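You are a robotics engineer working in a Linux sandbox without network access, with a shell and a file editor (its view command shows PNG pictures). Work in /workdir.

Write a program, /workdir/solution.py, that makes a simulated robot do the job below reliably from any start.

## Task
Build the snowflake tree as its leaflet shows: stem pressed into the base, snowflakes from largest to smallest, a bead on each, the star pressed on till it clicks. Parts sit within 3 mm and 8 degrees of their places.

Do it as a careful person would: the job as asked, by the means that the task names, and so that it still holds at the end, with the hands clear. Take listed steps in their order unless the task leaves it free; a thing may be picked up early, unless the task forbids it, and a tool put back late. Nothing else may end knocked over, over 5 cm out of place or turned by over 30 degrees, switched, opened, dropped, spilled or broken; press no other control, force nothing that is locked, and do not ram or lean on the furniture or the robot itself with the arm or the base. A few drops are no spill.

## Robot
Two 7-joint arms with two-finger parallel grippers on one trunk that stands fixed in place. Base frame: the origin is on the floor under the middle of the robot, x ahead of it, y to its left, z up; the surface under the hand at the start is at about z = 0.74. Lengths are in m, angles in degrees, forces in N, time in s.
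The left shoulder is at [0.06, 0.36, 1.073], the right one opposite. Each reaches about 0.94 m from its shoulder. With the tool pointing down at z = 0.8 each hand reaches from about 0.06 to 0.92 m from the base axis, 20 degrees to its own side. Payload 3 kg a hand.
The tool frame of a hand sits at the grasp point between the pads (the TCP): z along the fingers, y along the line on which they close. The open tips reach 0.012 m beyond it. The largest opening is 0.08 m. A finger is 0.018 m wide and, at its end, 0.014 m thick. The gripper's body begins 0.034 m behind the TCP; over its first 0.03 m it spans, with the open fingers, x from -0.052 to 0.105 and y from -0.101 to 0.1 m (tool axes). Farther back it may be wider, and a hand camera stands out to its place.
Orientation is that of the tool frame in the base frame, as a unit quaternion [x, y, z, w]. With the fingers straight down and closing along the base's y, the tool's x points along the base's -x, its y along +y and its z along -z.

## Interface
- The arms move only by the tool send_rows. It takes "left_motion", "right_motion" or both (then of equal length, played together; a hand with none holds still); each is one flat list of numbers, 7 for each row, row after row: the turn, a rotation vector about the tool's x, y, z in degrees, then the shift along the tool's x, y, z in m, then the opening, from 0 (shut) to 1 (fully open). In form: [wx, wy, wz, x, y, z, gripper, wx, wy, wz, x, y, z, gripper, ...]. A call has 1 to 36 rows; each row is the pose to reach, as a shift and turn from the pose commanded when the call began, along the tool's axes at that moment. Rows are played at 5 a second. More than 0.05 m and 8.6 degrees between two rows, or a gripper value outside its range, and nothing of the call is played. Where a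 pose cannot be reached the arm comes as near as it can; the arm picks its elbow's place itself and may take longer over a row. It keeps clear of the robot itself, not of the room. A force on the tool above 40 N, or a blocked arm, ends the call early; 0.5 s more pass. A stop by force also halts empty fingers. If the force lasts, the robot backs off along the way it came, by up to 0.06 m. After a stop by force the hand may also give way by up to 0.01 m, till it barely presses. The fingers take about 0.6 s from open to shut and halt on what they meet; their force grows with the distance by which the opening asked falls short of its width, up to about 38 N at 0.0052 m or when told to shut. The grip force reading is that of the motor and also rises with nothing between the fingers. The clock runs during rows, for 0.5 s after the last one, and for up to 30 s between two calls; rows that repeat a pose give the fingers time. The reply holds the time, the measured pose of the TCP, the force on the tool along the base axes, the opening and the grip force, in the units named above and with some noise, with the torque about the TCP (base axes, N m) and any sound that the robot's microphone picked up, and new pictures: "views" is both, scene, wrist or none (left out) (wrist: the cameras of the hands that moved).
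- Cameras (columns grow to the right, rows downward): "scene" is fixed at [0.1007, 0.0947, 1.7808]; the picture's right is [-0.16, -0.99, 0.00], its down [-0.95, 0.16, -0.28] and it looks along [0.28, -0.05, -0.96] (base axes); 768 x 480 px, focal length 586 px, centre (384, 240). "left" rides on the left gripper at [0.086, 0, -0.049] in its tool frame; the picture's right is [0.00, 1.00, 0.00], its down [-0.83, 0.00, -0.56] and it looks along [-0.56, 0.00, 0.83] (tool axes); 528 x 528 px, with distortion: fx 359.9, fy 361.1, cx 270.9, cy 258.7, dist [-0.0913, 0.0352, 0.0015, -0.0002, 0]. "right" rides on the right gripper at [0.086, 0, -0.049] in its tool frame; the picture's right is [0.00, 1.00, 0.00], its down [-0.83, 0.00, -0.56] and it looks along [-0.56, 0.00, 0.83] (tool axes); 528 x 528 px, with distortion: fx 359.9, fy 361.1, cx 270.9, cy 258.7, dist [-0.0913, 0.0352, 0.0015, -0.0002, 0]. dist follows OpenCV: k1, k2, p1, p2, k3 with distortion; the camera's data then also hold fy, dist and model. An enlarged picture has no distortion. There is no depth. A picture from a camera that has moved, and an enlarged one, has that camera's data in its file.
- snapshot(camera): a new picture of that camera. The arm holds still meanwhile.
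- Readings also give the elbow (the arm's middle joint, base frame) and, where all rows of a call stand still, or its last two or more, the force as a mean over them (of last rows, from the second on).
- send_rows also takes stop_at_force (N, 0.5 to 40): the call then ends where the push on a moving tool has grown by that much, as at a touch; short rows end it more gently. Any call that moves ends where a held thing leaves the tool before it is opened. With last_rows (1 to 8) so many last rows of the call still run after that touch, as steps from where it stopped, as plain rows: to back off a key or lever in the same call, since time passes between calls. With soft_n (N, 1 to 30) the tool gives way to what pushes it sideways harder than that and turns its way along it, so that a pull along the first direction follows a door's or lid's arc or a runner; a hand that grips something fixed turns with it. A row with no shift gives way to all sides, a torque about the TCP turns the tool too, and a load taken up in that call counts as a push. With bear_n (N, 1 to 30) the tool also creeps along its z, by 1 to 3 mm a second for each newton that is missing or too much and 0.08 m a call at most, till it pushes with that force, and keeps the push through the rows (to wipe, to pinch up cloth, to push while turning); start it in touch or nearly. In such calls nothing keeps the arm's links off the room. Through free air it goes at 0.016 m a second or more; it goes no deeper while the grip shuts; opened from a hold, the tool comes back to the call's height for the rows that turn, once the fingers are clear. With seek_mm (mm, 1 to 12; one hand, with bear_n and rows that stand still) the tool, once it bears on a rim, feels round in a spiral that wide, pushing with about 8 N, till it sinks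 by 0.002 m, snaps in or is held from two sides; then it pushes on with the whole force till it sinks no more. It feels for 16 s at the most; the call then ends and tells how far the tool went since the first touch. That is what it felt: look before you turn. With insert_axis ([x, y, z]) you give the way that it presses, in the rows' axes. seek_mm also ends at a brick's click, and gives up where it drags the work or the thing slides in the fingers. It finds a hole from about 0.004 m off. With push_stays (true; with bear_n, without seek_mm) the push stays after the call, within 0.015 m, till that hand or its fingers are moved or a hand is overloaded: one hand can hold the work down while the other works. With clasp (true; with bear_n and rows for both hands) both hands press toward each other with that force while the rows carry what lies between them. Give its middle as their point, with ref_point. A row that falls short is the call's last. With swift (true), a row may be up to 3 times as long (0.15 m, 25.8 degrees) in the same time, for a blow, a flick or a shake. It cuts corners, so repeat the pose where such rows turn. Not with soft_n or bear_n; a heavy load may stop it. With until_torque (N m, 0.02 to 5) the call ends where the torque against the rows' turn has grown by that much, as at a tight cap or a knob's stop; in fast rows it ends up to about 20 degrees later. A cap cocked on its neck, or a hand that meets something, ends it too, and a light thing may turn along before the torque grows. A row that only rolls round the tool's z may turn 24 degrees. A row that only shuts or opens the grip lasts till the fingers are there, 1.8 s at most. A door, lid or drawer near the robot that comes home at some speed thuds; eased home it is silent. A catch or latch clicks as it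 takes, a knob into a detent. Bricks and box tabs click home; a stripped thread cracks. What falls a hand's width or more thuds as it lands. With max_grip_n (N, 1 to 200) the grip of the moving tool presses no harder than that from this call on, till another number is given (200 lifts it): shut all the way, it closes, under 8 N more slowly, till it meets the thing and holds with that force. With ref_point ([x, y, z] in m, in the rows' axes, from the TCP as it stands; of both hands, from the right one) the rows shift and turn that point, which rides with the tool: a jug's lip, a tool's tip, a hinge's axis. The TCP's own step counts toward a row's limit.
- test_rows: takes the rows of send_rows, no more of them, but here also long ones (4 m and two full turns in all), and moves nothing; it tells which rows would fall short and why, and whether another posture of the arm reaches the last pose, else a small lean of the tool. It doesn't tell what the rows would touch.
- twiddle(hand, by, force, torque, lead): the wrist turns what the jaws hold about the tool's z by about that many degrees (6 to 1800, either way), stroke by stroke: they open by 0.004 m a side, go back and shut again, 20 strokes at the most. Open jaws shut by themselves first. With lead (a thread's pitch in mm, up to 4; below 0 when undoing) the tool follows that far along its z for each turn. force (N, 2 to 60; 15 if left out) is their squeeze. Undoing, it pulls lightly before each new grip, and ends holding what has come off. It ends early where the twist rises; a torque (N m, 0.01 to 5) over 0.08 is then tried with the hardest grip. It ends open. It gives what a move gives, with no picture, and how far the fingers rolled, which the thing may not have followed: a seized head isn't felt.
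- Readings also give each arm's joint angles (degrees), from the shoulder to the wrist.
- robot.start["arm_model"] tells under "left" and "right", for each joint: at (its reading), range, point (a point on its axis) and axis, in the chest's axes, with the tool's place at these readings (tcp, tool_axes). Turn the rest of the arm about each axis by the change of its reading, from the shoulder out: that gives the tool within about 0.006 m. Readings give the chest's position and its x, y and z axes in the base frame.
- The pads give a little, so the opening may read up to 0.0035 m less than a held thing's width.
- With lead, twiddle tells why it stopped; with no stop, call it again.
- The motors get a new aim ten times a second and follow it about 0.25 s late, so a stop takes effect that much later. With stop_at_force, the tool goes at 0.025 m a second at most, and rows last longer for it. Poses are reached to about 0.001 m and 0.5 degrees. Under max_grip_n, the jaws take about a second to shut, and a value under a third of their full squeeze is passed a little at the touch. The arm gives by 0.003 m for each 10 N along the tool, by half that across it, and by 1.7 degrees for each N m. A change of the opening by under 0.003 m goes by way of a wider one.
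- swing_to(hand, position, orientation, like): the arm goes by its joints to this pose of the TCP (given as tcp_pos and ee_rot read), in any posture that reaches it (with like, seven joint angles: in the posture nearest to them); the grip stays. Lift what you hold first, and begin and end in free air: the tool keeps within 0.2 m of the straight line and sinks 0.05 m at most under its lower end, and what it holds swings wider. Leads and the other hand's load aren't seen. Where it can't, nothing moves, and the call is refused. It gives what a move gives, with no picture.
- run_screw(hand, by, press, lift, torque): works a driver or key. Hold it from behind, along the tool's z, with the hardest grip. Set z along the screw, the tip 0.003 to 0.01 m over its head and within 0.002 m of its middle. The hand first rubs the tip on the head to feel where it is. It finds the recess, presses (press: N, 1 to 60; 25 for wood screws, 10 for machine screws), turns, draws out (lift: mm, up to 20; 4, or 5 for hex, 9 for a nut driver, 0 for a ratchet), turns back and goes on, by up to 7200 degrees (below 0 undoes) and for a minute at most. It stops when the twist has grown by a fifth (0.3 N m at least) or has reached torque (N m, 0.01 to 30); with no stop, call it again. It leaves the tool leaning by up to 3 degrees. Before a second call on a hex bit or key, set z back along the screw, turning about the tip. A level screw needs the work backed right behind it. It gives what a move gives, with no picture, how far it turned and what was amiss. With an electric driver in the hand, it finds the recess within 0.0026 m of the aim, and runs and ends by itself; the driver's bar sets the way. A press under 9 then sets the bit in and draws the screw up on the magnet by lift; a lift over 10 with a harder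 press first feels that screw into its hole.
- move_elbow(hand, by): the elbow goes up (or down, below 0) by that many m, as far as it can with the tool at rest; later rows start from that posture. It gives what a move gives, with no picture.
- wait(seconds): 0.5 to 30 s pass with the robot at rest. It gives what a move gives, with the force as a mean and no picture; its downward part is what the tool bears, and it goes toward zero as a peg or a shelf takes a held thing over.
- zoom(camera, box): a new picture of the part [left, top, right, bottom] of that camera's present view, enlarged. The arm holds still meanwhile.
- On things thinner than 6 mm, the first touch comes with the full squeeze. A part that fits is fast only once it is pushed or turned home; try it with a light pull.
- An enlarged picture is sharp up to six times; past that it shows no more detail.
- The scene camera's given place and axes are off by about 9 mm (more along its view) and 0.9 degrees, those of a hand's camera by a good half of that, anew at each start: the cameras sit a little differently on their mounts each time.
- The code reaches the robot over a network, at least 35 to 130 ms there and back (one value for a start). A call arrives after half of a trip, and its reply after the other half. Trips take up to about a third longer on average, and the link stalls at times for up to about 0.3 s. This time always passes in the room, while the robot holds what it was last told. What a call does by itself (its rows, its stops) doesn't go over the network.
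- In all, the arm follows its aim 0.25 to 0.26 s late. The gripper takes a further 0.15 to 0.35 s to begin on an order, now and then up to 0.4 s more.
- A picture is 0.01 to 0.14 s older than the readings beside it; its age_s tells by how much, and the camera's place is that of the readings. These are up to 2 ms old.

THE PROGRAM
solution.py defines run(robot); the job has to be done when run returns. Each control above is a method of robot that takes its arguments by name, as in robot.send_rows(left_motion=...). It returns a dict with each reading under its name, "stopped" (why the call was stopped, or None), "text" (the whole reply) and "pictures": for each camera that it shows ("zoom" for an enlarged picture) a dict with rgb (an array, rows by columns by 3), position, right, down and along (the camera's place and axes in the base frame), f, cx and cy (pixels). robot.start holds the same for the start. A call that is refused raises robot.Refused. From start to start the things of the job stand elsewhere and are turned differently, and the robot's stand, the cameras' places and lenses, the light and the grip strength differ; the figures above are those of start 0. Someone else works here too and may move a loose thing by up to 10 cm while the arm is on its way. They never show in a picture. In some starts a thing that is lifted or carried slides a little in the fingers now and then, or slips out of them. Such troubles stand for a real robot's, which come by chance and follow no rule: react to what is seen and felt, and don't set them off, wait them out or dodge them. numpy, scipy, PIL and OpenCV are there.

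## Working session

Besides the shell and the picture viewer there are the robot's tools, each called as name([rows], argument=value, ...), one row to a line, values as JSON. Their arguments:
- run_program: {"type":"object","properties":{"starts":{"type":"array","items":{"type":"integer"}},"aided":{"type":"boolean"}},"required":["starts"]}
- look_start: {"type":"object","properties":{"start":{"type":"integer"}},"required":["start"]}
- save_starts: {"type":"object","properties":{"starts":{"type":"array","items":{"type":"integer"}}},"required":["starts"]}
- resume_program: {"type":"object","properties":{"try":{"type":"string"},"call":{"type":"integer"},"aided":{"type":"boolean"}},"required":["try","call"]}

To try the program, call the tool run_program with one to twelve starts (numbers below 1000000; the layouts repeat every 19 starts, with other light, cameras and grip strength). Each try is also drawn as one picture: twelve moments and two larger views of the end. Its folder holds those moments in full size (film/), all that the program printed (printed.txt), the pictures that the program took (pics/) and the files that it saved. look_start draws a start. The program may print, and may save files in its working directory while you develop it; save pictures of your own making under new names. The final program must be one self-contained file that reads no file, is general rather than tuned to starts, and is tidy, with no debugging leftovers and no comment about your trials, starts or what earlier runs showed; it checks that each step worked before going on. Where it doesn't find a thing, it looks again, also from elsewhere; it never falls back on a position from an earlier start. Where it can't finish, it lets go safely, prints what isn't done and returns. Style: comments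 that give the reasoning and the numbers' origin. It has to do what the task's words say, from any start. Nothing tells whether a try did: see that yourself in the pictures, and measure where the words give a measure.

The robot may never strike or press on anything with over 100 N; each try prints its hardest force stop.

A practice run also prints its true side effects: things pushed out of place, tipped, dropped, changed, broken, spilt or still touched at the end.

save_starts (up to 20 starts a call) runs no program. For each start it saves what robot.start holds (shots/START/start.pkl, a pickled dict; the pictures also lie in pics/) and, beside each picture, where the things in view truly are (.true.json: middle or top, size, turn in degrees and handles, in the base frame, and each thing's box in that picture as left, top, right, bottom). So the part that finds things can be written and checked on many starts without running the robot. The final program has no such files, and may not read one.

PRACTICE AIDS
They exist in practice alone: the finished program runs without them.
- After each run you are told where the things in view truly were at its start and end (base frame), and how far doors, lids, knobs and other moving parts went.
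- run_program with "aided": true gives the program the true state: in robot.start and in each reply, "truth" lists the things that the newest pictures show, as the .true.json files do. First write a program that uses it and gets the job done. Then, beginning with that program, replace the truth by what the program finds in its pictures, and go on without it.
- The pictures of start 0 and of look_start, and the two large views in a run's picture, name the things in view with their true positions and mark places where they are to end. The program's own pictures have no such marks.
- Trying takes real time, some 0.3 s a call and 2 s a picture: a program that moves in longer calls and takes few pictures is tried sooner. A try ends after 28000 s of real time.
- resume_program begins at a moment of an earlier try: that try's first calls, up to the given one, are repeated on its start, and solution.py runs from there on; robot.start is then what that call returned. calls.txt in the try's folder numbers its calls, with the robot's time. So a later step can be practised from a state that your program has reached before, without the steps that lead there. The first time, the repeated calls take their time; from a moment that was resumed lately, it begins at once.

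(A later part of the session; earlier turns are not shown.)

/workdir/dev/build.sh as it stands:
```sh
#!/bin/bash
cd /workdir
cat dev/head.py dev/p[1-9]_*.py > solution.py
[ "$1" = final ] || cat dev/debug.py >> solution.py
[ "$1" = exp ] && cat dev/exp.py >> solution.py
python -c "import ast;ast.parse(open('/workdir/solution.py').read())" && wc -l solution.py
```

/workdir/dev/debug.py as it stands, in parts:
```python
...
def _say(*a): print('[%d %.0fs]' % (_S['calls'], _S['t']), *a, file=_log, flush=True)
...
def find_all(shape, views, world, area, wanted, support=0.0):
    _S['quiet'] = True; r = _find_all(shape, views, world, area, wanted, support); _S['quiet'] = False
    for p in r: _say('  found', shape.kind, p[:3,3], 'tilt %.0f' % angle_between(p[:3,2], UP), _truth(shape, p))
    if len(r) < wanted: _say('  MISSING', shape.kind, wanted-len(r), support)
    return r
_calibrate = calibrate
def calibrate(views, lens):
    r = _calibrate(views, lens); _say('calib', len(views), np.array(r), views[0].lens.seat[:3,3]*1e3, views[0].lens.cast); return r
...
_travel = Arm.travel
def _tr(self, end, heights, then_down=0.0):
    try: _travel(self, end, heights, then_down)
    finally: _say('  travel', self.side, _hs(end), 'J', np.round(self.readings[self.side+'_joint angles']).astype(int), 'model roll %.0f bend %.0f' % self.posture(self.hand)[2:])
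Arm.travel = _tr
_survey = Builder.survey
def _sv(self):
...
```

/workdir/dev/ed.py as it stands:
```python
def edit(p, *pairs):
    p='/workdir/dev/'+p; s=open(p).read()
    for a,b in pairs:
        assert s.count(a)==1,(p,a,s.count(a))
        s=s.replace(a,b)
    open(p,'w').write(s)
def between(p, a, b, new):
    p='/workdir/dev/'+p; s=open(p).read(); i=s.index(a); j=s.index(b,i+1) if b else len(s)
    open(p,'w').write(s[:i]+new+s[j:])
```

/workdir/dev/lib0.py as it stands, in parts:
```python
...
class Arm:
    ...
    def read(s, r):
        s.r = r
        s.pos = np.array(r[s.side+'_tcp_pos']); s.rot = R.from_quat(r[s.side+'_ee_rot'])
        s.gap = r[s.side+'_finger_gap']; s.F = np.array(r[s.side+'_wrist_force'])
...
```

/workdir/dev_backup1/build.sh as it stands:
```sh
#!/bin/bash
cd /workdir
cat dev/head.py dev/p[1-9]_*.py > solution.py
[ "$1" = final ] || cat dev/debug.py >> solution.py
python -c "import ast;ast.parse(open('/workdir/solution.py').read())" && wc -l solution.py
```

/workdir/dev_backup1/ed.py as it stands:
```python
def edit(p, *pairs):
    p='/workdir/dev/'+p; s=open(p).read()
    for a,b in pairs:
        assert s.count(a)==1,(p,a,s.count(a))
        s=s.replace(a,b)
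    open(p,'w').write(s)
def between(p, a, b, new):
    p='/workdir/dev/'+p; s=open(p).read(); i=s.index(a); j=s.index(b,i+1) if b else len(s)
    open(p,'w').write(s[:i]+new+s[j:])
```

View /workdir/runs/028_start335/film.png

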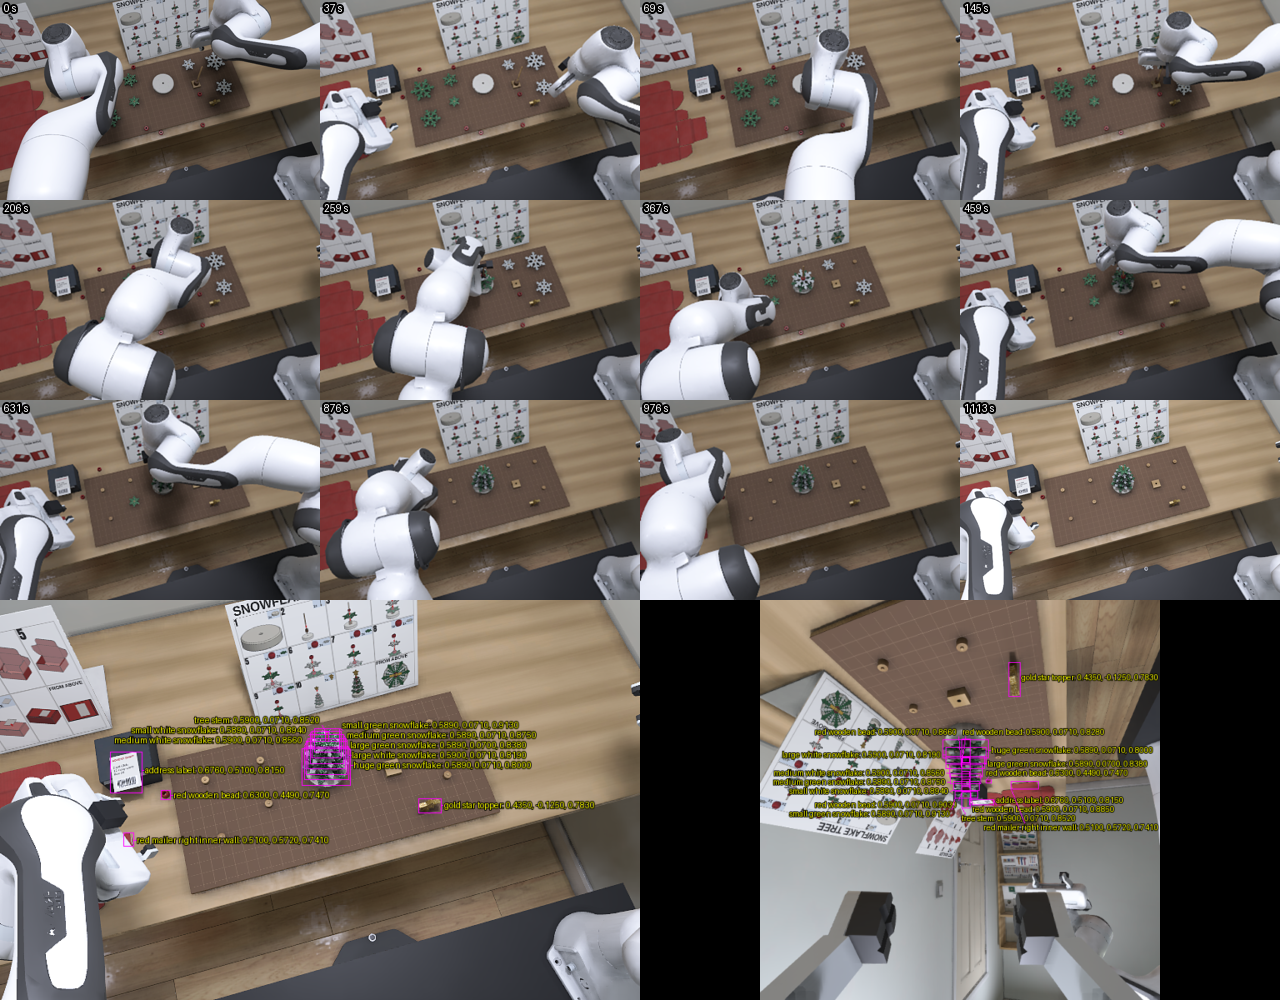

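```bash
cd /workdir; python - <<'EOF'
exec(open('dev/ed.py').read())
edit('dev/debug.py', ("            return r\n        return call\n", """                if r['stopped'] and 'passed its limit' in r['stopped'] and 'stop_at_force' not in k:
                    _say('HARD', side, r['stopped'], '\\n', r['text'], '\\nrows', np.reshape(k[side+'_motion'], (-1, 7)))
                    for cam in ('scene', 'left', 'right'): s.robot.snapshot(camera=cam)
            return r
        return call
"""))
edit('dev/debug.py', ("    try: _travel(self, end, heights, then_down)\n", """    try: _travel(self, end, heights, then_down)
    except Mishap:
        _pk.dump(dict(end=end, heights=heights, hand=self.hand, gap=self.gap, then_down=then_down, side=self.side), open('hit%d.pkl' % _S['calls'], 'wb')); raise
"""))
EOF
dev/build.sh
```

```text
2213 solution.pyTraceback (most recent call last):
  File "<stdin>", line 2, in <module>
  File "<string>", line 2, in edit
FileNotFoundError: [Errno 2] No such file or directory: '/workdir/dev/dev/debug.py'
```

run_program(starts=[335,12], aided=true)

```text
start 335: the program ran to its end; ended at 1071 s after 651 calls; force stops 8, the hardest at 42 N; side effects: none; picture: runs/030_start335/film.png
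truly, at the start (base frame, m): huge green snowflake middle [0.635, 0.35, 0.766], turned -90.0 degrees; red wooden bead middle [0.752, 0.347, 0.747], turned -31.0 degrees; large white snowflake middle [0.64, -0.205, 0.766], turned -67.0 degrees; red wooden bead middle [0.63, 0.449, 0.747], turned -157.0 degrees; large green snowflake middle [0.49, 0.34, 0.766], turned -44.0 degrees; red wooden bead middle [0.713, 0.185, 0.759], turned 8.0 degrees; medium white snowflake middle [0.5, -0.2, 0.766], turned -21.0 degrees; red wooden bead middle [0.497, -0.081, 0.759], turned -101.0 degrees; medium green snowflake middle [0.65, 0.215, 0.766], turned 2.0 degrees; red wooden bead middle [0.357, -0.051, 0.747], turned -157.0 degrees; small white snowflake middle [0.655, -0.075, 0.766], turned 25.0 degrees; red wooden bead middle [0.405, 0.197, 0.759], turned -135.0 degrees; small green snowflake middle [0.54, 0.22, 0.766], turned 48.0 degrees; red wooden bead middle [0.372, 0.139, 0.747], turned 6.0 degrees; tree stem middle [0.55, -0.08, 0.845], turned -90.0 degrees; gold star topper middle [0.435, -0.125, 0.783], turned -90.0 degrees
truly, at the end (base frame, m): huge green snowflake middle [0.591, 0.07, 0.8], turned -90.0 degrees; red wooden bead middle [0.785, 0.409, 0.747], turned -32.0 degrees; large white snowflake middle [0.591, 0.07, 0.819], turned -60.0 degrees; red wooden bead middle [0.63, 0.449, 0.747], turned -157.0 degrees; large green snowflake middle [0.59, 0.071, 0.838], turned -29.0 degrees; medium white snowflake middle [0.59, 0.07, 0.856], turned 0.0 degrees; red wooden bead middle [0.59, 0.07, 0.828], turned -99.0 degrees; medium green snowflake middle [0.59, 0.07, 0.875], turned 30.0 degrees; red wooden bead middle [0.59, 0.071, 0.885], turned -163.0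 degrees; small white snowflake middle [0.59, 0.07, 0.894], turned 1.0 degrees; small green snowflake middle [0.54, 0.22, 0.766], turned 48.0 degrees; red wooden bead middle [0.59, 0.07, 0.866], turned 8.0 degrees; tree stem middle [0.59, 0.07, 0.852], turned -90.0 degrees; gold star topper middle [0.435, -0.125, 0.783], turned -90.0 degrees; address label middle [0.676, 0.511, 0.815], turned -90.0 degrees; red mailer right inner wall middle [0.51, 0.572, 0.741], turned to 0.0 degrees (shut 90.0, open 0.0)
truly, parts that move: red mailer right inner wall turns from 90 (shut) to 0 (open) degrees: 0 at the start, 0 to 0 on the way, 0 at the end
bead: the hand met something on the way down
bead: it is not where it was seen
bead: the left hand did not get to where it was sent (stopped in row 4 (left hand): the force on the tool passed its limit at 40 N (the readings are from after the stop); the commanded pose is now the measured one)
bead: the left hand did not get to where it was sent (stopped in row 4 (left hand): the force on the tool passed its limit at 40 N (the readings are from after the stop); the commanded pose is now the measured one)
bead: the hand met something on the way down
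bead: the left hand did not get to where it was sent (stopped in row 4 (left hand): the force on the tool passed its limit at 40 N (the readings are from after the stop); the commanded pose is now the measured one)
bead: the left hand did not get to where it was sent (stopped in row 4 (left hand): the force on the tool passed its limit at 42 N (the readings are from after the stop); the commanded pose is now the measured one)
bead: the hand met something on the way down
bead: the left hand did not get to where it was sent (stopped in row 4 (left hand): the force on the tool passed its limit at 40 N (the readings are from after the stop); the commanded pose is now the measured one)
bead: the left hand did not get to where it was sent (stopped in row 4 (left hand): the force on the tool passed its limit at 42 N (the readings are from after the stop); the commanded pose is now the measured one)
bead: the hand met something on the way down
Stopped, because bead 6 would not go on. Not done: bead 6, flake 7, bead 7, star.

start 12: the program ran to its end; ended at 1089 s after 646 calls; force stops 4, the hardest at 40 N; side effects: none; picture: runs/030_start12/film.png
truly, at the start (base frame, m): huge green snowflake middle [0.635, 0.35, 0.766], turned -90.0 degrees; red wooden bead middle [0.752, 0.347, 0.747], turned -31.0 degrees; large white snowflake middle [0.64, -0.205, 0.766], turned -67.0 degrees; red wooden bead middle [0.63, 0.449, 0.747], turned -157.0 degrees; large green snowflake middle [0.49, 0.34, 0.766], turned -44.0 degrees; red wooden bead middle [0.713, 0.185, 0.759], turned 8.0 degrees; medium white snowflake middle [0.5, -0.2, 0.766], turned -21.0 degrees; red wooden bead middle [0.497, -0.081, 0.759], turned -101.0 degrees; medium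 green snowflake middle [0.65, 0.215, 0.766], turned 2.0 degrees; red wooden bead middle [0.357, -0.051, 0.747], turned -157.0 degrees; small white snowflake middle [0.655, -0.075, 0.766], turned 25.0 degrees; red wooden bead middle [0.405, 0.197, 0.759], turned -135.0 degrees; small green snowflake middle [0.54, 0.22, 0.766], turned 48.0 degrees; red wooden bead middle [0.372, 0.139, 0.747], turned 6.0 degrees; tree stem middle [0.55, -0.08, 0.845], turned -90.0 degrees; gold star topper middle [0.435, -0.125, 0.783], turned -90.0 degrees
truly, at the end (base frame, m): huge green snowflake middle [0.59, 0.07, 0.8], turned -88.0 degrees; red wooden bead middle [0.59, 0.07, 0.903], turned -48.0 degrees; large white snowflake middle [0.59, 0.07, 0.819], turned -58.0 degrees; red wooden bead middle [0.59, 0.069, 0.922], turned -153.0 degrees; large green snowflake middle [0.59, 0.069, 0.838], turned -27.0 degrees; red wooden bead middle [0.59, 0.07, 0.809], turned -20.0 degrees; medium white snowflake middle [0.59, 0.07, 0.856], turned 2.0 degrees; red wooden bead middle [0.59, 0.07, 0.828], turned -99.0 degrees; medium green snowflake middle [0.59, 0.07, 0.875], turned -28.0 degrees; red wooden bead middle [0.59, 0.069, 0.885], turned -154.0 degrees; small white snowflake middle [0.59, 0.069, 0.894], turned 2.0 degrees; red wooden bead middle [0.59, 0.07, 0.847], turned -127.0 degrees; small green snowflake middle [0.59, 0.069, 0.913], turned 32.0 degrees; red wooden bead middle [0.59, 0.069, 0.866], turned 8.0 degrees; tree stem middle [0.59, 0.07, 0.852], turned -81.0 degrees; gold star topper middle [0.59, 0.069, 0.963], turned -90.0 degrees
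truly, parts that move: red mailer right inner wall turns from 90 (shut) to 0 (open) degrees: 0 at the start, 0 to 0 on the way, 0 at the end
bead: the left hand did not get to where it was sent (stopped in row 4 (left hand): the force on the tool passed its limit at 40 N (the readings are from after the stop); the commanded pose is now the measured one)
bead: the left hand did not get to where it was sent (stopped in row 4 (left hand): the force on the tool passed its limit at 40 N (the readings are from after the stop); the commanded pose is now the measured one)
bead: the left hand did not get to where it was sent (stopped in row 4 (left hand): the force on the tool passed its limit at 40 N (the readings are from after the stop); the commanded pose is now the measured one)
bead: the left hand did not get to where it was sent (stopped in row 4 (left hand): the force on the tool passed its limit at 40 N (the readings are from after the stop); the commanded pose is now the measured one)
bead: the hand met something on the way down
bead: it is not where it was seen
The tree is built.
```

```bash
cd /workdir; cat dev/ed.py; for r in 030_start335 030_start12; do echo == $r; grep -n "choose\|send_rows left\|MISHAP\|travel left" runs/$r/log.txt | tail -62 | cut -c1-260; done
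```

```text
def edit(p, *pairs):
    p='/workdir/dev/'+p; s=open(p).read()
    for a,b in pairs:
        assert s.count(a)==1,(p,a,s.count(a))
        s=s.replace(a,b)
    open(p,'w').write(s)
def between(p, a, b, new):
    p='/workdir/dev/'+p; s=open(p).read(); i=s.index(a); j=s.index(b,i+1) if b else len(s)
    open(p,'w').write(s[:i]+new+s[j:])
== 030_start335
451:[582 962s]   travel left [0.593 0.427 0.963] head 30 tilt 34 J [ -4   2  -8 141 -68  11 -97] model roll 59 bend 10
454:[584 962s]   choose bead left [0.631 0.45  0.756] head 75 tilt 17 cost 19.9 fall 0.000 cpu 1.6
456:[585 969s]     send_rows left {} [0.6298, 0.45, 0.8671] [-0.9, 0.2, -0.1] 0.0411 None stops so far: 5, the hardest at 42 N
457:[586 970s]     send_rows left {} [0.6308, 0.4482, 0.8246] [0.2, 0.7, 0.1] 0.0444 stopped in row 4 (left hand): the force on the tool passed its limit at 40 N (the readings are from after the stop); the commanded pose is now the measured one stops so far: 6
458:[586 970s]   travel left [0.631 0.45  0.796] head 75 tilt 17 J [ -4  27  -3 124 -34  26 -83] model roll 39 bend 27
459:[586 970s] MISHAP in pick the left hand did not get to where it was sent (stopped in row 4 (left hand): the force on the tool passed its limit at 40 N (the readings are from after the stop); the commanded pose is now the measured one)
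460:[587 971s]     send_rows left {} [0.6313, 0.4481, 0.8242] [-0.9, -0.4, 0.2] 0.0543 None stops so far: 6, the hardest at 42 N
461:[588 973s]     send_rows left {} [0.6322, 0.4493, 0.8736] [0.1, 0.7, 0.7] 0.0543 None stops so far: 6, the hardest at 42 N
463:[590 978s]     send_rows left {} [0.6072, 0.4218, 0.944] [-0.1, -1.0, -0.7] 0.0543 None stops so far: 6, the hardest at 42 N
464:[591 980s]     send_rows left {} [0.5985, 0.4121, 0.961] [0.1, -0.4, -0.1] 0.0543 None stops so far: 6, the hardest at 42 N
465:[591 980s]   travel left [0.599 0.413 0.962] head -130 tilt 10 J [  3  11 -10 121  10  57  36] model roll -83 bend 56
466:[594 983s]     send_rows left {} [0.5866, 0.4649, 0.9624] [0.3, 0.4, -0.8] 0.0543 None stops so far: 6, the hardest at 42 N
467:[594 983s]   travel left [0.587 0.465 0.962] head 160 tilt 10 J [ -2  10  -8 121  -4  58 -27] model roll -18 bend 58
468:[597 987s]     send_rows left {} [0.6311, 0.4756, 0.9654] [0.1, 0.7, -0.8] 0.0543 None stops so far: 6, the hardest at 42 N
469:[597 987s]   travel left [0.631 0.476 0.965] head 90 tilt 15 J [ -5  12  -3 120 -20  47 -85] model roll 41 bend 47
470:[600 991s]     send_rows left {} [0.5925, 0.4259, 0.9628] [-0.5, 0.3, -0.4] 0.0543 None stops so far: 6, the hardest at 42 N
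471:[601 992s]     send_rows left {} [0.5935, 0.4247, 0.9627] [0.4, 0.0, -0.3] 0.0543 None stops so far: 6, the hardest at 42 N
472:[601 992s]   travel left [0.593 0.425 0.963] head 30 tilt 34 J [ -5   2  -6 141 -67  11 -97] model roll 59 bend 11
475:[603 992s]   choose bead left [0.63  0.446 0.757] head 90 tilt 40 cost 24.4 fall 0.000 cpu 1.8
477:[604 998s]     send_rows left {} [0.6296, 0.4458, 0.8688] [0.0, 0.2, 0.0] 0.0543 None stops so far: 6, the hardest at 42 N
478:[605 1000s]     send_rows left {} [0.6333, 0.4453, 0.8249] [-1.7, -0.8, 3.3] 0.0543 stopped in row 4 (left hand): the force on the tool passed its limit at 42 N (the readings are from after the stop); the commanded pose is now the measured one stops so far
479:[605 1000s]   travel left [0.63  0.446 0.797] head 90 tilt 40 J [  4  31  -5 117 -57  47 -43] model roll -1 bend 48
480:[605 1000s] MISHAP in pick the left hand did not get to where it was sent (stopped in row 4 (left hand): the force on the tool passed its limit at 42 N (the readings are from after the stop); the commanded pose is now the measured one)
481:[606 1001s]     send_rows left {} [0.6333, 0.4451, 0.8248] [0.0, -0.3, 1.0] 0.0645 None stops so far: 7, the hardest at 42 N
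482:[607 1003s]     send_rows left {} [0.6344, 0.4446, 0.8738] [1.0, 0.2, -0.3] 0.0645 None stops so far: 7, the hardest at 42 N
484:[609 1008s]     send_rows left {} [0.6081, 0.4233, 0.9408] [-1.6, 0.0, -0.5] 0.0645 None stops so far: 7, the hardest at 42 N
485:[610 1010s]     send_rows left {} [0.5989, 0.4124, 0.962] [-0.4, -1.0, 0.3] 0.0645 None stops so far: 7, the hardest at 42 N
486:[610 1010s]   travel left [0.599 0.413 0.962] head -130 tilt 10 J [  0  10  -8 121  10  57  36] model roll -83 bend 57
487:[613 1013s]     send_rows left {} [0.5872, 0.465, 0.9621] [-0.1, 0.3, 0.0] 0.0645 None stops so far: 7, the hardest at 42 N
488:[614 1014s]     send_rows left {} [0.5856, 0.4639, 0.9619] [0.7, -0.6, 0.6] 0.0645 None stops so far: 7, the hardest at 42 N
489:[614 1014s]   travel left [0.586 0.465 0.962] head 160 tilt 10 J [ -5  10  -5 121  -4  58 -27] model roll -18 bend 58
490:[617 1018s]     send_rows left {} [0.6303, 0.4751, 0.9644] [-0.3, -0.3, 0.4] 0.0645 None stops so far: 7, the hardest at 42 N
491:[617 1018s]   travel left [0.631 0.476 0.965] head 90 tilt 15 J [ -7  12  -1 120 -20  47 -84] model roll 41 bend 47
492:[620 1022s]     send_rows left {} [0.5945, 0.4257, 0.9631] [0.7, 0.4, 0.7] 0.0645 None stops so far: 7, the hardest at 42 N
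493:[621 1023s]     send_rows left {} [0.5936, 0.4258, 0.9631] [0.7, 0.5, 0.4] 0.0645 None stops so far: 7, the hardest at 42 N
494:[621 1023s]   travel left [0.593 0.425 0.963] head 30 tilt 34 J [ -8   2  -4 141 -66  11 -99] model roll 61 bend 11
497:[623 1023s]   choose bead left [0.63  0.447 0.755] head -105 tilt 8 cost 24.6 fall 0.000 cpu 1.7
499:[624 1031s]     send_rows left {} [0.6097, 0.4359, 0.8866] [0.6, 0.0, -0.1] 0.0645 None stops so far: 7, the hardest at 42 N
500:[625 1036s]     send_rows left {} [0.6299, 0.4464, 0.8665] [0.7, 0.3, 0.0] 0.0645 None stops so far: 7, the hardest at 42 N
501:[626 1037s]     send_rows left {} [0.6295, 0.4472, 0.8665] [0.2, 0.0, -0.3] 0.0645 None stops so far: 7, the hardest at 42 N
502:[627 1038s]     send_rows left {} [0.6306, 0.4489, 0.7939] [0.2, -0.4, 0.4] 0.0645 None stops so far: 7, the hardest at 42 N
503:[627 1038s]   travel left [0.63  0.447 0.795] head -105 tilt 8 J [ 11  32 -18 122   5  24  67] model roll -125 bend 25
504:[628 1042s]     send_rows left {} [0.6305, 0.449, 0.7939] [-0.2, 0.5, 0.0] 0.0314 None stops so far: 7, the hardest at 42 N
507:[630 1043s]     send_rows left {} [0.6301, 0.4479, 0.796] [0.4, -0.6, 0.4] 0.0314 None stops so far: 7, the hardest at 42 N
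508:[631 1044s]     send_rows left {} [0.6304, 0.4489, 0.795] [-0.2, 0.1, 1.1] 0.0314 None stops so far: 7, the hardest at 42 N
509:[632 1046s]     send_rows left {'stop_at_force': 3} [0.6301, 0.4489, 0.7772] [0.2, 0.3, -0.2] 0.0314 stopped in row 7 (left hand): the force on the tool passed its limit at 40 N (the readings are from after the stop); the commanded pose is now the measured
510:[633 1046s]     send_rows left {'stop_at_force': 3} [0.63, 0.4488, 0.7769] [0.3, -0.6, -0.5] 0.0314 stopped in row 2 (left hand): the force on the tool changed by as much as was asked; the commanded pose now lies on the row's line, as far along as the tool
511:[633 1046s] MISHAP in pick the hand met something on the way down
512:[634 1048s]     send_rows left {} [0.63, 0.4488, 0.7769] [-0.2, -1.1, -0.4] 0.0414 None stops so far: 8, the hardest at 42 N
513:[635 1049s]     send_rows left {} [0.6307, 0.4493, 0.8273] [-0.7, -0.5, 1.0] 0.0414 None stops so far: 8, the hardest at 42 N
516:[638 1053s]     send_rows left {} [0.5991, 0.4127, 0.9607] [0.6, 0.1, -0.6] 0.0414 None stops so far: 8, the hardest at 42 N
517:[638 1053s]   travel left [0.6   0.414 0.962] head -130 tilt 10 J [  6  11 -13 121  11  56  36] model roll -83 bend 56
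518:[641 1056s]     send_rows left {} [0.5876, 0.466, 0.9629] [-0.8, 0.0, 0.6] 0.0414 None stops so far: 8, the hardest at 42 N
519:[641 1056s]   travel left [0.587 0.466 0.962] head 160 tilt 10 J [  0  10 -10 120  -4  58 -28] model roll -18 bend 58
520:[644 1060s]     send_rows left {} [0.6315, 0.4781, 0.9652] [0.0, 0.6, 0.8] 0.0414 None stops so far: 8, the hardest at 42 N
521:[644 1060s]   travel left [0.631 0.477 0.965] head 90 tilt 15 J [ -3  12  -6 120 -19  47 -86] model roll 41 bend 47
522:[647 1064s]     send_rows left {} [0.5926, 0.4263, 0.9627] [0.6, -0.8, 0.4] 0.0414 None stops so far: 8, the hardest at 42 N
523:[648 1065s]     send_rows left {} [0.5936, 0.4269, 0.9627] [-0.1, 0.2, 0.1] 0.0414 None stops so far: 8, the hardest at 42 N
524:[648 1065s]   travel left [0.593 0.427 0.963] head 30 tilt 34 J [ -3   2  -8 141 -67  11 -98] model roll 60 bend 11
527:[650 1070s]     send_rows left {} [0.4641, 0.422, 1.0773] [-0.2, 0.9, -0.2] 0.0414 None stops so far: 8, the hardest at 42 N
528:[651 1072s]     send_rows left {} [0.431, 0.4215, 1.1043] [0.2, 0.1, -0.1] 0.0414 None stops so far: 8, the hardest at 42 N
529:[651 1072s]   travel left [0.431 0.422 1.104] head 114 tilt 37 J [ -3 -35 -19 150  29  63 -99] model roll 62 bend 70
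== 030_start12
450:[541 930s]     send_rows left {} [0.6052, 0.4219, 0.9405] [0.6, 0.3, -0.6] 0.0408 None stops so far: 4, the hardest at 40 N
451:[542 932s]     send_rows left {} [0.6017, 0.4138, 0.962] [-0.1, 0.6, -0.2] 0.0408 None stops so far: 4, the hardest at 40 N
452:[542 932s]   travel left [0.601 0.414 0.962] head -130 tilt 10 J [  3  11 -11 120  10  57  36] model roll -83 bend 57
453:[545 936s]     send_rows left {} [0.5864, 0.4643, 0.9625] [0.2, -0.2, -0.7] 0.0408 None stops so far: 4, the hardest at 40 N
454:[546 936s]     send_rows left {} [0.5865, 0.4651, 0.9612] [-0.6, 0.0, 0.8] 0.0408 None stops so far: 4, the hardest at 40 N
455:[546 936s]   travel left [0.586 0.465 0.962] head 160 tilt 10 J [ -2  10  -8 121  -5  58 -27] model roll -19 bend 58
456:[549 940s]     send_rows left {} [0.6292, 0.4769, 0.965] [-0.6, -0.1, -0.4] 0.0408 None stops so far: 4, the hardest at 40 N
457:[549 940s]   travel left [0.63  0.477 0.965] head 90 tilt 15 J [ -5  12  -3 120 -19  47 -85] model roll 41 bend 47
458:[552 944s]     send_rows left {} [0.5918, 0.428, 0.9627] [-0.2, 0.2, -0.1] 0.0408 None stops so far: 4, the hardest at 40 N
459:[553 945s]     send_rows left {} [0.5929, 0.4277, 0.9638] [-0.4, -0.1, -0.1] 0.0408 None stops so far: 4, the hardest at 40 N
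460:[553 945s]   travel left [0.592 0.428 0.962] head 30 tilt 34 J [ -6   2  -6 141 -67  11 -98] model roll 60 bend 11
463:[555 945s]   choose bead left [0.629 0.447 0.757] head 75 tilt 40 cost 19.3 fall 0.000 cpu 1.5
465:[556 951s]     send_rows left {} [0.6291, 0.4465, 0.8682] [0.1, -0.1, 0.9] 0.0408 None stops so far: 4, the hardest at 40 N
466:[557 952s]     send_rows left {} [0.6286, 0.448, 0.7965] [-3.0, 0.2, 0.1] 0.0404 None stops so far: 4, the hardest at 40 N
467:[557 952s]   travel left [0.629 0.447 0.797] head 75 tilt 40 J [  5  32  -8 121 -69  37 -45] model roll 2 bend 40
468:[558 954s]     send_rows left {} [0.6299, 0.4471, 0.7972] [0.3, 0.2, -0.5] 0.0314 None stops so far: 4, the hardest at 40 N
471:[560 956s]     send_rows left {'stop_at_force': 3} [0.6294, 0.448, 0.7717] [0.1, 0.1, -0.2] 0.0314 None stops so far: 4, the hardest at 40 N
472:[561 960s]     send_rows left {'stop_at_force': 3} [0.6292, 0.4473, 0.7578] [0.9, 0.2, -0.7] 0.0314 None stops so far: 4, the hardest at 40 N
474:[563 962s]     send_rows left {'max_grip_n': 15} [0.6292, 0.4473, 0.7578] [0.0, -0.3, 0.4] 0.0192 None stops so far: 4, the hardest at 40 N
475:[564 964s]     send_rows left {'stop_at_force': 12} [0.629, 0.4465, 0.7826] [0.8, -0.5, 0.1] 0.0192 None stops so far: 4, the hardest at 40 N
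477:[565 968s]     send_rows left {} [0.5877, 0.0677, 0.9861] [0.4, 0.4, 0.3] 0.0192 None stops so far: 4, the hardest at 40 N
478:[566 969s]     send_rows left {} [0.591, 0.0689, 0.9872] [0.7, 0.0, -0.5] 0.0192 None stops so far: 4, the hardest at 40 N
479:[567 970s]     send_rows left {} [0.5897, 0.0689, 0.9789] [-0.7, 0.4, -0.2] 0.0192 None stops so far: 4, the hardest at 40 N
480:[567 970s]   travel left [0.59  0.068 0.98 ] head 77 tilt 40 J [ 29  26  12  99 -41  81 -46] model roll 4 bend 78
484:[569 972s]     send_rows left {} [0.5904, 0.0676, 0.965] [-0.3, 0.1, 0.2] 0.0192 None stops so far: 4, the hardest at 40 N
485:[570 972s]     send_rows left {} [0.5921, 0.0687, 0.9641] [-0.2, 0.4, -0.1] 0.0192 None stops so far: 4, the hardest at 40 N
486:[571 973s]     send_rows left {} [0.5904, 0.0681, 0.9655] [0.1, 0.2, -0.6] 0.0192 None stops so far: 4, the hardest at 40 N
488:[573 974s]     send_rows left {} [0.5915, 0.0683, 0.9642] [-1.5, 0.3, -0.2] 0.0192 None stops so far: 4, the hardest at 40 N
491:[575 977s]     send_rows left {'stop_at_force': 3} [0.5908, 0.0679, 0.9501] [-0.4, -0.8, 0.2] 0.0192 None stops so far: 4, the hardest at 40 N
493:[577 979s]     send_rows left {'stop_at_force': 3} [0.5904, 0.0675, 0.9339] [-0.5, 0.7, 0.4] 0.0192 None stops so far: 4, the hardest at 40 N
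494:[578 980s]     send_rows left {} [0.5904, 0.0676, 0.934] [-0.1, -0.2, -0.3] 0.0291 None stops so far: 4, the hardest at 40 N
495:[579 982s]     send_rows left {} [0.5901, 0.0684, 0.9877] [-0.3, 0.3, 1.0] 0.0291 None stops so far: 4, the hardest at 40 N
500:[581 987s]     send_rows left {} [0.432, 0.4212, 1.1047] [-0.8, -0.1, -0.2] 0.0291 None stops so far: 4, the hardest at 40 N
501:[581 987s]   travel left [0.43  0.421 1.103] head 114 tilt 37 J [  5 -37 -26 150  24  61 -94] model roll 62 bend 70
502:[582 987s]   choose star right [ 0.435 -0.125  0.79 ] head -89 tilt 0 cost 1.4 fall 0.000 cpu 0.2
539:[616 1040s]     send_rows left {} [0.5892, 0.07, 1.101] [0.3, -1.0, 0.1] 0.0291 None stops so far: 4, the hardest at 40 N
540:[617 1041s]     send_rows left {} [0.5884, 0.07, 1.1025] [0.4, -0.3, 0.4] 0.0291 None stops so far: 4, the hardest at 40 N
541:[618 1042s]     send_rows left {} [0.5885, 0.0701, 1.1017] [-0.6, 0.6, 0.5] 0.0291 None stops so far: 4, the hardest at 40 N
542:[618 1042s]   travel left [0.589 0.07  1.102] head 180 tilt 15 J [ 0 20 32 89 -3 87 32] model roll -70 bend 87
543:[621 1045s]     send_rows left {} [0.4951, 0.0247, 1.0336] [-0.1, -0.2, 0.4] 0.0291 None stops so far: 4, the hardest at 40 N
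544:[622 1046s]     send_rows left {} [0.495, 0.0265, 1.0288] [0.2, 0.1, 0.9] 0.0291 None stops so far: 4, the hardest at 40 N
545:[622 1046s]   travel left [0.495 0.026 1.029] head -155 tilt 11 J [  5   1  34 126 -13  50  73] model roll -117 bend 50
556:[625 1046s]   choose tree left [0.592 0.071 0.969] head 87 tilt 1 cost 14.1 fall 0.000 cpu 1.1
557:[626 1056s]     send_rows left {} [0.5893, 0.0701, 1.0297] [0.1, 0.1, 0.2] 0.0291 None stops so far: 4, the hardest at 40 N
558:[627 1057s]     send_rows left {} [0.592, 0.0709, 1.0297] [-0.4, -0.4, 0.3] 0.0291 None stops so far: 4, the hardest at 40 N
559:[628 1058s]     send_rows left {} [0.5917, 0.0711, 1.0192] [0.1, 0.4, 0.0] 0.0291 None stops so far: 4, the hardest at 40 N
560:[628 1058s]   travel left [0.592 0.071 1.019] head 87 tilt 1 J [ -7  16  38 110 -11  58 -57] model roll 20 bend 58
561:[629 1059s]     send_rows left {} [0.5918, 0.0711, 1.0192] [0.1, 0.6, 0.7] 0.0226 None stops so far: 4, the hardest at 40 N
562:[630 1062s]     send_rows left {'stop_at_force': 3} [0.5922, 0.0712, 0.9843] [-0.8, 0.5, 0.0] 0.0226 None stops so far: 4, the hardest at 40 N
563:[631 1065s]     send_rows left {'stop_at_force': 3} [0.5916, 0.0715, 0.9696] [0.4, 0.6, 0.3] 0.0226 None stops so far: 4, the hardest at 40 N
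565:[632 1066s]     send_rows left {'max_grip_n': 200} [0.5917, 0.0715, 0.9697] [0.7, 0.3, 0.2] 0.0101 None stops so far: 4, the hardest at 40 N
566:[633 1068s]     send_rows left {'stop_at_force': 8} [0.5902, 0.0701, 0.9698] [0.2, 0.3, 0.1] 0.0101 None stops so far: 4, the hardest at 40 N
567:[634 1069s]     send_rows left {} [0.5902, 0.0701, 0.9698] [-0.1, 0.2, 0.2] 0.0198 None stops so far: 4, the hardest at 40 N
568:[635 1071s]     send_rows left {} [0.5902, 0.0705, 1.0366] [0.4, -0.1, -0.3] 0.0198 None stops so far: 4, the hardest at 40 N
569:[637 1075s]     send_rows left {} [0.5882, 0.0699, 1.1019] [-0.2, 0.3, -0.6] 0.0198 None stops so far: 4, the hardest at 40 N
570:[637 1075s]   travel left [0.589 0.07  1.102] head 180 tilt 15 J [ 4 19 26 89 -1 87 30] model roll -70 bend 87
571:[640 1078s]     send_rows left {} [0.4951, 0.0255, 1.0338] [-0.2, 0.0, 0.1] 0.0198 None stops so far: 4, the hardest at 40 N
572:[641 1079s]     send_rows left {} [0.4964, 0.0257, 1.0294] [0.5, 0.4, 0.1] 0.0198 None stops so far: 4, the hardest at 40 N
573:[641 1079s]   travel left [0.495 0.026 1.029] head -155 tilt 11 J [ 11   1  29 125 -14  50  74] model roll -118 bend 50
583:[644 1088s]     send_rows left {} [0.4298, 0.4216, 1.103] [-0.9, 0.0, 1.0] 0.0198 None stops so far: 4, the hardest at 40 N
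584:[645 1089s]     send_rows left {} [0.4308, 0.4201, 1.1038] [0.0, 0.4, -0.4] 0.0198 None stops so far: 4, the hardest at 40 N
585:[645 1089s]   travel left [0.43  0.421 1.103] head 114 tilt 37 J [ 28 -50 -47 152   1  56 -76] model roll 62 bend 69
```

```bash
cd /workdir; for r in 030_start335 030_start12; do echo == $r; awk '/choose bead left \[0\.6[23]/{f=1} f' runs/$r/log.txt | grep "choose\|stopped in\|fit.*inspect \|is_still\|MISHAP in pick the hand\|not where\|max_grip" | grep -v "MISHAP in pick the left" | cut -c1-190 | head -60; done; cat dev/t48.py; cat dev/t19.py | head -60
```

```text
== 030_start335
[456 752s]   choose bead left [0.631 0.447 0.756] head 75 tilt 17 cost 12.1 fall 0.000 cpu 2.9
[458 764s]     send_rows left {} [0.631, 0.4478, 0.8244] [-1.2, 0.0, 2.6] 0.0414 stopped in row 4 (left hand): the force on the tool passed its limit at 40 N (the readings are from after the
[475 786s]   choose bead left [0.63  0.446 0.757] head 90 tilt 40 cost 14.4 fall 0.000 cpu 1.9
[477 794s]     send_rows left {} [0.6346, 0.4432, 0.8244] [-1.8, -2.1, 4.8] 0.0512 stopped in row 4 (left hand): the force on the tool passed its limit at 40 N (the readings are from after t
[494 817s]   choose bead left [0.63  0.447 0.755] head -105 tilt 8 cost 14.5 fall 0.000 cpu 2.3
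[500 837s]   fit109 inspect bead q 0.87 d [ 0.2  2.2 -0.7] 6.1 deg tilt 2.6 ERR [ 0.3  1.  -1.2] yaw 0.0 truetilt 0
[500 837s]   fit110 inspect bead q 0.81 d [-0.2 -1.   0. ] 2.0 deg tilt 1.2 ERR [ 0.   0.  -0.5] yaw 0.0 truetilt 0
[502 841s]     send_rows left {'stop_at_force': 3} [0.63, 0.4489, 0.7787] [0.3, 0.0, 0.5] 0.0313 stopped in row 7 (left hand): the force on the tool passed its limit at 40 N (the readings ar
[503 842s]     send_rows left {'stop_at_force': 3} [0.6302, 0.4487, 0.7784] [0.3, 0.2, 0.7] 0.0313 stopped in row 2 (left hand): the force on the tool changed by as much as was asked; the co
[503 842s] MISHAP in pick the hand met something on the way down
[520 860s]   choose bead left [0.631 0.45  0.756] head 75 tilt 17 cost 14.9 fall 0.000 cpu 1.7
[522 869s]     send_rows left {} [0.628, 0.4497, 0.8251] [-0.3, 0.4, 0.6] 0.0441 stopped in row 4 (left hand): the force on the tool passed its limit at 40 N (the readings are from after the
[539 891s]   choose bead left [0.63  0.446 0.757] head 90 tilt 40 cost 19.4 fall 0.000 cpu 1.5
[541 899s]     send_rows left {} [0.6332, 0.4443, 0.8247] [-0.3, -2.2, 4.3] 0.0539 stopped in row 4 (left hand): the force on the tool passed its limit at 42 N (the readings are from after t
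[558 921s]   choose bead left [0.63  0.447 0.755] head -105 tilt 8 cost 19.7 fall 0.000 cpu 1.4
[564 939s]   fit111 inspect bead q 0.87 d [ 0.3  2.1 -0.7] 3.6 deg tilt 2.6 ERR [ 0.3  0.9 -1.2] yaw 0.0 truetilt 0
[564 939s]   fit112 inspect bead q 0.83 d [-0.2 -1.  -0. ] 2.1 deg tilt 1.3 ERR [ 0.1 -0.1 -0.5] yaw -0.0 truetilt 0
[567 944s]     send_rows left {'stop_at_force': 3} [0.629, 0.4477, 0.7647] [-0.6, -0.9, 0.4] 0.0311 stopped in row 7 (left hand): the force on the tool changed by as much as was asked; the c
[568 945s]     send_rows left {'stop_at_force': 3} [0.629, 0.4477, 0.7647] [-1.4, -0.8, -0.1] 0.0311 stopped in row 2 (left hand): the force on the tool changed by as much as was asked; the 
[568 945s] MISHAP in pick the hand met something on the way down
[584 962s]   choose bead left [0.631 0.45  0.756] head 75 tilt 17 cost 19.9 fall 0.000 cpu 1.6
[586 970s]     send_rows left {} [0.6308, 0.4482, 0.8246] [0.2, 0.7, 0.1] 0.0444 stopped in row 4 (left hand): the force on the tool passed its limit at 40 N (the readings are from after the
[603 992s]   choose bead left [0.63  0.446 0.757] head 90 tilt 40 cost 24.4 fall 0.000 cpu 1.8
[605 1000s]     send_rows left {} [0.6333, 0.4453, 0.8249] [-1.7, -0.8, 3.3] 0.0543 stopped in row 4 (left hand): the force on the tool passed its limit at 42 N (the readings are from after 
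[623 1023s]   choose bead left [0.63  0.447 0.755] head -105 tilt 8 cost 24.6 fall 0.000 cpu 1.7
[629 1042s]   fit113 inspect bead q 0.86 d [ 0.4  2.3 -0.8] 4.8 deg tilt 2.7 ERR [ 0.5  1.1 -1.3] yaw 0.0 truetilt 0
[629 1042s]   fit114 inspect bead q 0.84 d [-0.2 -1.  -0. ] 1.7 deg tilt 1.3 ERR [ 0.2  0.1 -0.6] yaw -0.0 truetilt 0
[632 1046s]     send_rows left {'stop_at_force': 3} [0.6301, 0.4489, 0.7772] [0.2, 0.3, -0.2] 0.0314 stopped in row 7 (left hand): the force on the tool passed its limit at 40 N (the reading
[633 1046s]     send_rows left {'stop_at_force': 3} [0.63, 0.4488, 0.7769] [0.3, -0.6, -0.5] 0.0314 stopped in row 2 (left hand): the force on the tool changed by as much as was asked; the c
[633 1046s] MISHAP in pick the hand met something on the way down
== 030_start12
[424 729s]   choose bead left [0.631 0.449 0.756] head 75 tilt 12 cost 9.3 fall 0.000 cpu 2.8
[426 738s]     send_rows left {} [0.6317, 0.4477, 0.8252] [-1.3, 0.4, 3.9] 0.0405 stopped in row 4 (left hand): the force on the tool passed its limit at 40 N (the readings are from after th
[444 761s]   choose bead left [0.63  0.449 0.756] head -105 tilt 12 cost 13.5 fall 0.000 cpu 2.5
[448 778s]     send_rows left {} [0.6302, 0.4481, 0.8252] [-0.1, 1.6, 0.4] 0.0535 stopped in row 4 (left hand): the force on the tool passed its limit at 40 N (the readings are from after th
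[466 799s]   choose bead left [0.63  0.449 0.756] head 75 tilt 12 cost 14.2 fall 0.000 cpu 2.7
[468 809s]     send_rows left {} [0.6302, 0.449, 0.8254] [-0.8, -1.1, 1.1] 0.0633 stopped in row 4 (left hand): the force on the tool passed its limit at 40 N (the readings are from after th
[485 831s]   choose bead left [0.629 0.448 0.757] head 75 tilt 40 cost 14.3 fall 0.000 cpu 1.8
[487 840s]     send_rows left {} [0.6293, 0.4477, 0.8204] [-0.3, 0.3, 0.7] 0.0738 stopped in row 4 (left hand): the force on the tool passed its limit at 40 N (the readings are from after th
[505 864s]   choose bead left [0.63  0.449 0.756] head -105 tilt 12 cost 18.4 fall 0.000 cpu 2.5
[511 883s]   fit120 inspect bead q 0.70 d [-0.3  1.4 -0.2] 6.7 deg tilt 6.2 ERR [-0.4  1.7 -0.6] yaw 0.0 truetilt 0
[511 883s]   fit121 inspect bead q 0.82 d [-0.2 -0.4  0. ] 5.2 deg tilt 1.1 ERR [-0.5  1.2 -0.4] yaw 0.0 truetilt 0
[514 890s]     send_rows left {'stop_at_force': 3} [0.6295, 0.4495, 0.7612] [-1.1, -0.5, 1.7] 0.0313 stopped in row 11 (left hand): the force on the tool changed by as much as was asked; the
[515 891s]     send_rows left {'stop_at_force': 3} [0.6298, 0.4498, 0.7609] [-0.1, -0.6, 3.0] 0.0313 stopped in row 4 (left hand): the force on the tool changed by as much as was asked; the 
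[515 891s] MISHAP in pick the hand met something on the way down
[533 912s]   choose bead left [0.63  0.449 0.756] head 75 tilt 12 cost 19.2 fall 0.000 cpu 1.5
[537 922s]   fit122 inspect bead q 0.00 d [0. 0. 0.] 0.0 deg tilt 0.0 ERR [-0.   0.3 -0.4] yaw 0.0 truetilt 0
[537 922s]   fit123 inspect bead q 0.00 d [0. 0. 0.] 0.0 deg tilt 0.0 ERR [-0.   0.3 -0.4] yaw 0.0 truetilt 0
[537 922s] MISHAP in pick it is not where it was seen
[555 945s]   choose bead left [0.629 0.447 0.757] head 75 tilt 40 cost 19.3 fall 0.000 cpu 1.5
[559 954s]   fit124 inspect bead q 0.75 d [-0.4 -0.8 -2. ] 4.1 deg tilt 3.8 ERR [-0.6 -0.5 -2.4] yaw 0.0 truetilt 0
[559 954s]   fit125 inspect bead q 0.87 d [0.2 0.4 0. ] 0.7 deg tilt 0.7 ERR [-0.3 -0.1 -0.4] yaw -0.0 truetilt 0
[562 960s]   fit126 is_still_there bead q 0.77 d [-0.3 -0.2  0. ] 0.9 deg tilt 0.9 ERR [-0.6 -0.2 -0.3] yaw -0.0 truetilt 0
[563 962s]     send_rows left {'max_grip_n': 15} [0.6292, 0.4473, 0.7578] [0.0, -0.3, 0.4] 0.0192 None stops so far: 4, the hardest at 40 N
[582 987s]   choose star right [ 0.435 -0.125  0.79 ] head -89 tilt 0 cost 1.4 fall 0.000 cpu 0.2
[587 995s]   fit134 inspect star q 0.93 d [-1.  -0.1 -0.2] 0.5 deg tilt 0.3 ERR [-0.7  0.3 -1.1] yaw 0.2 truetilt 0
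[590 1001s]   fit135 is_still_there star q 0.99 d [ 0.1  0.1 -0.3] 0.7 deg tilt 0.7 ERR [-0.6  0.3 -1.1] yaw 0.2 truetilt 0
[591 1003s]     send_rows right {'max_grip_n': 200} [0.4344, -0.1246, 0.7903] [0.5, -0.1, -0.2] 0.0101 None stops so far: 4, the hardest at 40 N
[605 1023s]     send_rows right {'stop_at_force': 16} [0.5917, 0.0708, 0.9702] [0.4, -0.5, -0.1] 0.0101 stopped in row 17 (right hand): the force on the tool changed by as much as was asked;
[625 1046s]   choose tree left [0.592 0.071 0.969] head 87 tilt 1 cost 14.1 fall 0.000 cpu 1.1
[631 1065s]   fit149 is_still_there star q 0.00 d [0. 0. 0.] 0.0 deg tilt 0.6 ERR [ 0.7  1.2 -1.9] yaw -1.9 truetilt 0
[632 1066s]     send_rows left {'max_grip_n': 200} [0.5917, 0.0715, 0.9697] [0.7, 0.3, 0.2] 0.0101 None stops so far: 4, the hardest at 40 N
exec(open('/workdir/dev/t19.py').read())
B,W=world_of(12)
bead=min(W.loose,key=lambda p:apart(p.place[:3,3],(.63,.449))); print(bead.place[:3,3])
W.loose=[p for p in W.loose if p is bead or p.shape is STAR]; W.built=FINISHED_TREE[:-1]
H=W.heights(bead); L=np.zeros_like(H); X,Y=np.moveaxis(CELL_PLACES,-1,0); L[(X>.633)&(X<.718)&(Y>.479)&(Y<.539)]=.815
for p in plans(B.arms,bead,H,B.tree_target(BEAD,6))[:6]:
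    up=shifted(p.hand,UP*.04)
    print(p.arm.side,hs(p.hand),round(p.cost,1),'| overlap mm with map 4 cm above, gap 31/45/57/80:',[round(1e3*p.arm.rise_needed(up,H,g)) for g in (.031,.045,.057,.08)],'| label above/at grip',[round(1e3*p.arm.rise_needed(h,L,.031)) for h in (up,p.hand)])
for s in (0,1,2,3,4,5,6,7,8,9,10,12,13,14,15,16,18):
    B,W=world_of(s); m=abs(W.ground-W.mat[2,3]+MAT_THICKNESS-CLUTTER_HEIGHT)<.002; P=CELL_PLACES[m]-W.mat[:2,3]; l=P[P[:,1]>0]
    print(s,'printer corner',l.min(0).round(3) if len(l) else None,'right cells',(P[:,1]<0).sum(),[ (p.place[:2,3]-W.mat[:2,3]).round(3).tolist() for p in W.loose if p.place[1,3]-W.mat[1,3]>.33])
exec(open('/workdir/dev/off2.py').read())
def world_of(s):
    rob=Rob(); rob.start=pickle.load(open(f'shots/{s}/start.pkl','rb')); B=Builder(rob); W=B.world
    d=pickle.load(open(f'/workdir/worlds/w_{s}.pkl','rb')); W.mat,W.ground,W.fixtures,W.tree=d['mat'],d['ground'],d['fixtures'],d['tree']; W.built=alone(BASE)
    sh={'stem':STEM,'star':STAR,'bead':BEAD,**{f'flake {i+1}':f for i,f in enumerate(FLAKES)}}
    W.loose=[Part(n,sh[n],p) for n,p in d['loose']]
    return B,W
if 't19' in sys.argv[0]:
  for s in map(int,sys.argv[1:]):
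    B,W=world_of(s); tg=B.tree_target(BEAD,6)
    for p in W.loose:
        if p.shape is BEAD:
            r=plans(B.arms,p,W.heights(p,FINISHED_TREE),tg)
            loc=apply(np.linalg.inv(W.mat),p.place[:3,3]); tilt=angle_between(p.place[:3,2],UP)
            if not r or r[0].cost>12 or tilt>20:
                r2=plans(B.arms,p,W.heights(p),Target(B.free_seat(BEAD,p.place[:3,3]),W.heights(),.008,(0,20,35,90)))
                f=lambda r:'%s %s c%.1f rise %.1f'%(r[0].arm.side[0],hs(r[0].hand),r[0].cost,(apply(r[0].hand,UP*.003)[2]-p.place[2,3])*1e3) if r else 'NONE'
                print(s,'loc',(loc*1e3).round(),'tilt %.0f/%.0f'%(tilt,bearing(p.place[:3,2])),f(r),'| aside',f(r2),flush=True)
```

```bash
cd /workdir; ls runs/030_start335 | head -20; ls runs/030_start335/pics | tail -30; ls runs/030_start335/film
```

```text
calls.txt
d001.pkl
d002.pkl
d003.pkl
d004.pkl
d005.pkl
d006.pkl
d007.pkl
d008.pkl
d009.pkl
d010.pkl
d011.pkl
d012.pkl
d013.pkl
d014.pkl
d015.pkl
d016.pkl
d017.pkl
d018.pkl
d019.pkl
628_left.json
628_left.png
632_left.json
632_left.png
642_left.json
642_left.png
645_left.json
645_left.png
648_left.json
648_left.png
652_left.json
652_left.png
661_left.json
661_left.png
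665_left.json
665_left.png
668_left.json
668_left.png
673_left.json
673_left.png
680_zoom.json
680_zoom.png
690_left.json
690_left.png
693_left.json
693_left.png
696_left.json
696_left.png
700_left.json
700_left.png
00_0s.png
01_39s.png
02_69s.png
03_147s.png
04_185s.png
05_264s.png
06_330s.png
07_461s.png
08_570s.png
09_785s.png
10_920s.png
11_1071s.png
```

```bash
cd /workdir; cat dev/mont.py; python dev/mont.py /tmp/m.png 3 528 0 runs/030_start335/pics/{661_left,665_left,668_left,673_left,680_zoom,700_left}.png; cat runs/030_start335/pics/673_left.json
```

```text
import sys, cv2, numpy as np
# usage: mont.py out cols size rot180(0/1) files...
out, cols, size, rt = sys.argv[1], int(sys.argv[2]), int(sys.argv[3]), int(sys.argv[4])
ims=[]
for f in sys.argv[5:]:
    im=cv2.imread(f)
    if rt: im=cv2.rotate(im,cv2.ROTATE_180)
    h,w=im.shape[:2]; s=size/max(h,w)
    im=cv2.resize(im,(round(w*s),round(h*s)),interpolation=cv2.INTER_AREA if s<1 else cv2.INTER_CUBIC)
    c=np.zeros((size,size,3),np.uint8); c[:im.shape[0],:im.shape[1]]=im
    cv2.putText(c,f.split('/')[-1][:-4],(3,14),0,0.5,(0,255,255),1)
    ims.append(c)
while len(ims)%cols: ims.append(np.zeros_like(ims[0]))
cv2.imwrite(out,np.vstack([np.hstack(ims[i:i+cols]) for i in range(0,len(ims),cols)]))
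{"position": [0.6316, 0.4471, 1.0511], "right": [0.5017, -0.865, -0.0012], "down": [-0.865, -0.5017, 0.01], "along": [-0.0093, -0.004, -0.9999], "f": 359.9, "cx": 270.9, "cy": 258.7, "fy": 361.1, "dist": [-0.0913, 0.0352, 0.0015, -0.0002, 0], "model": "radial", "age_s": 0.031}
```

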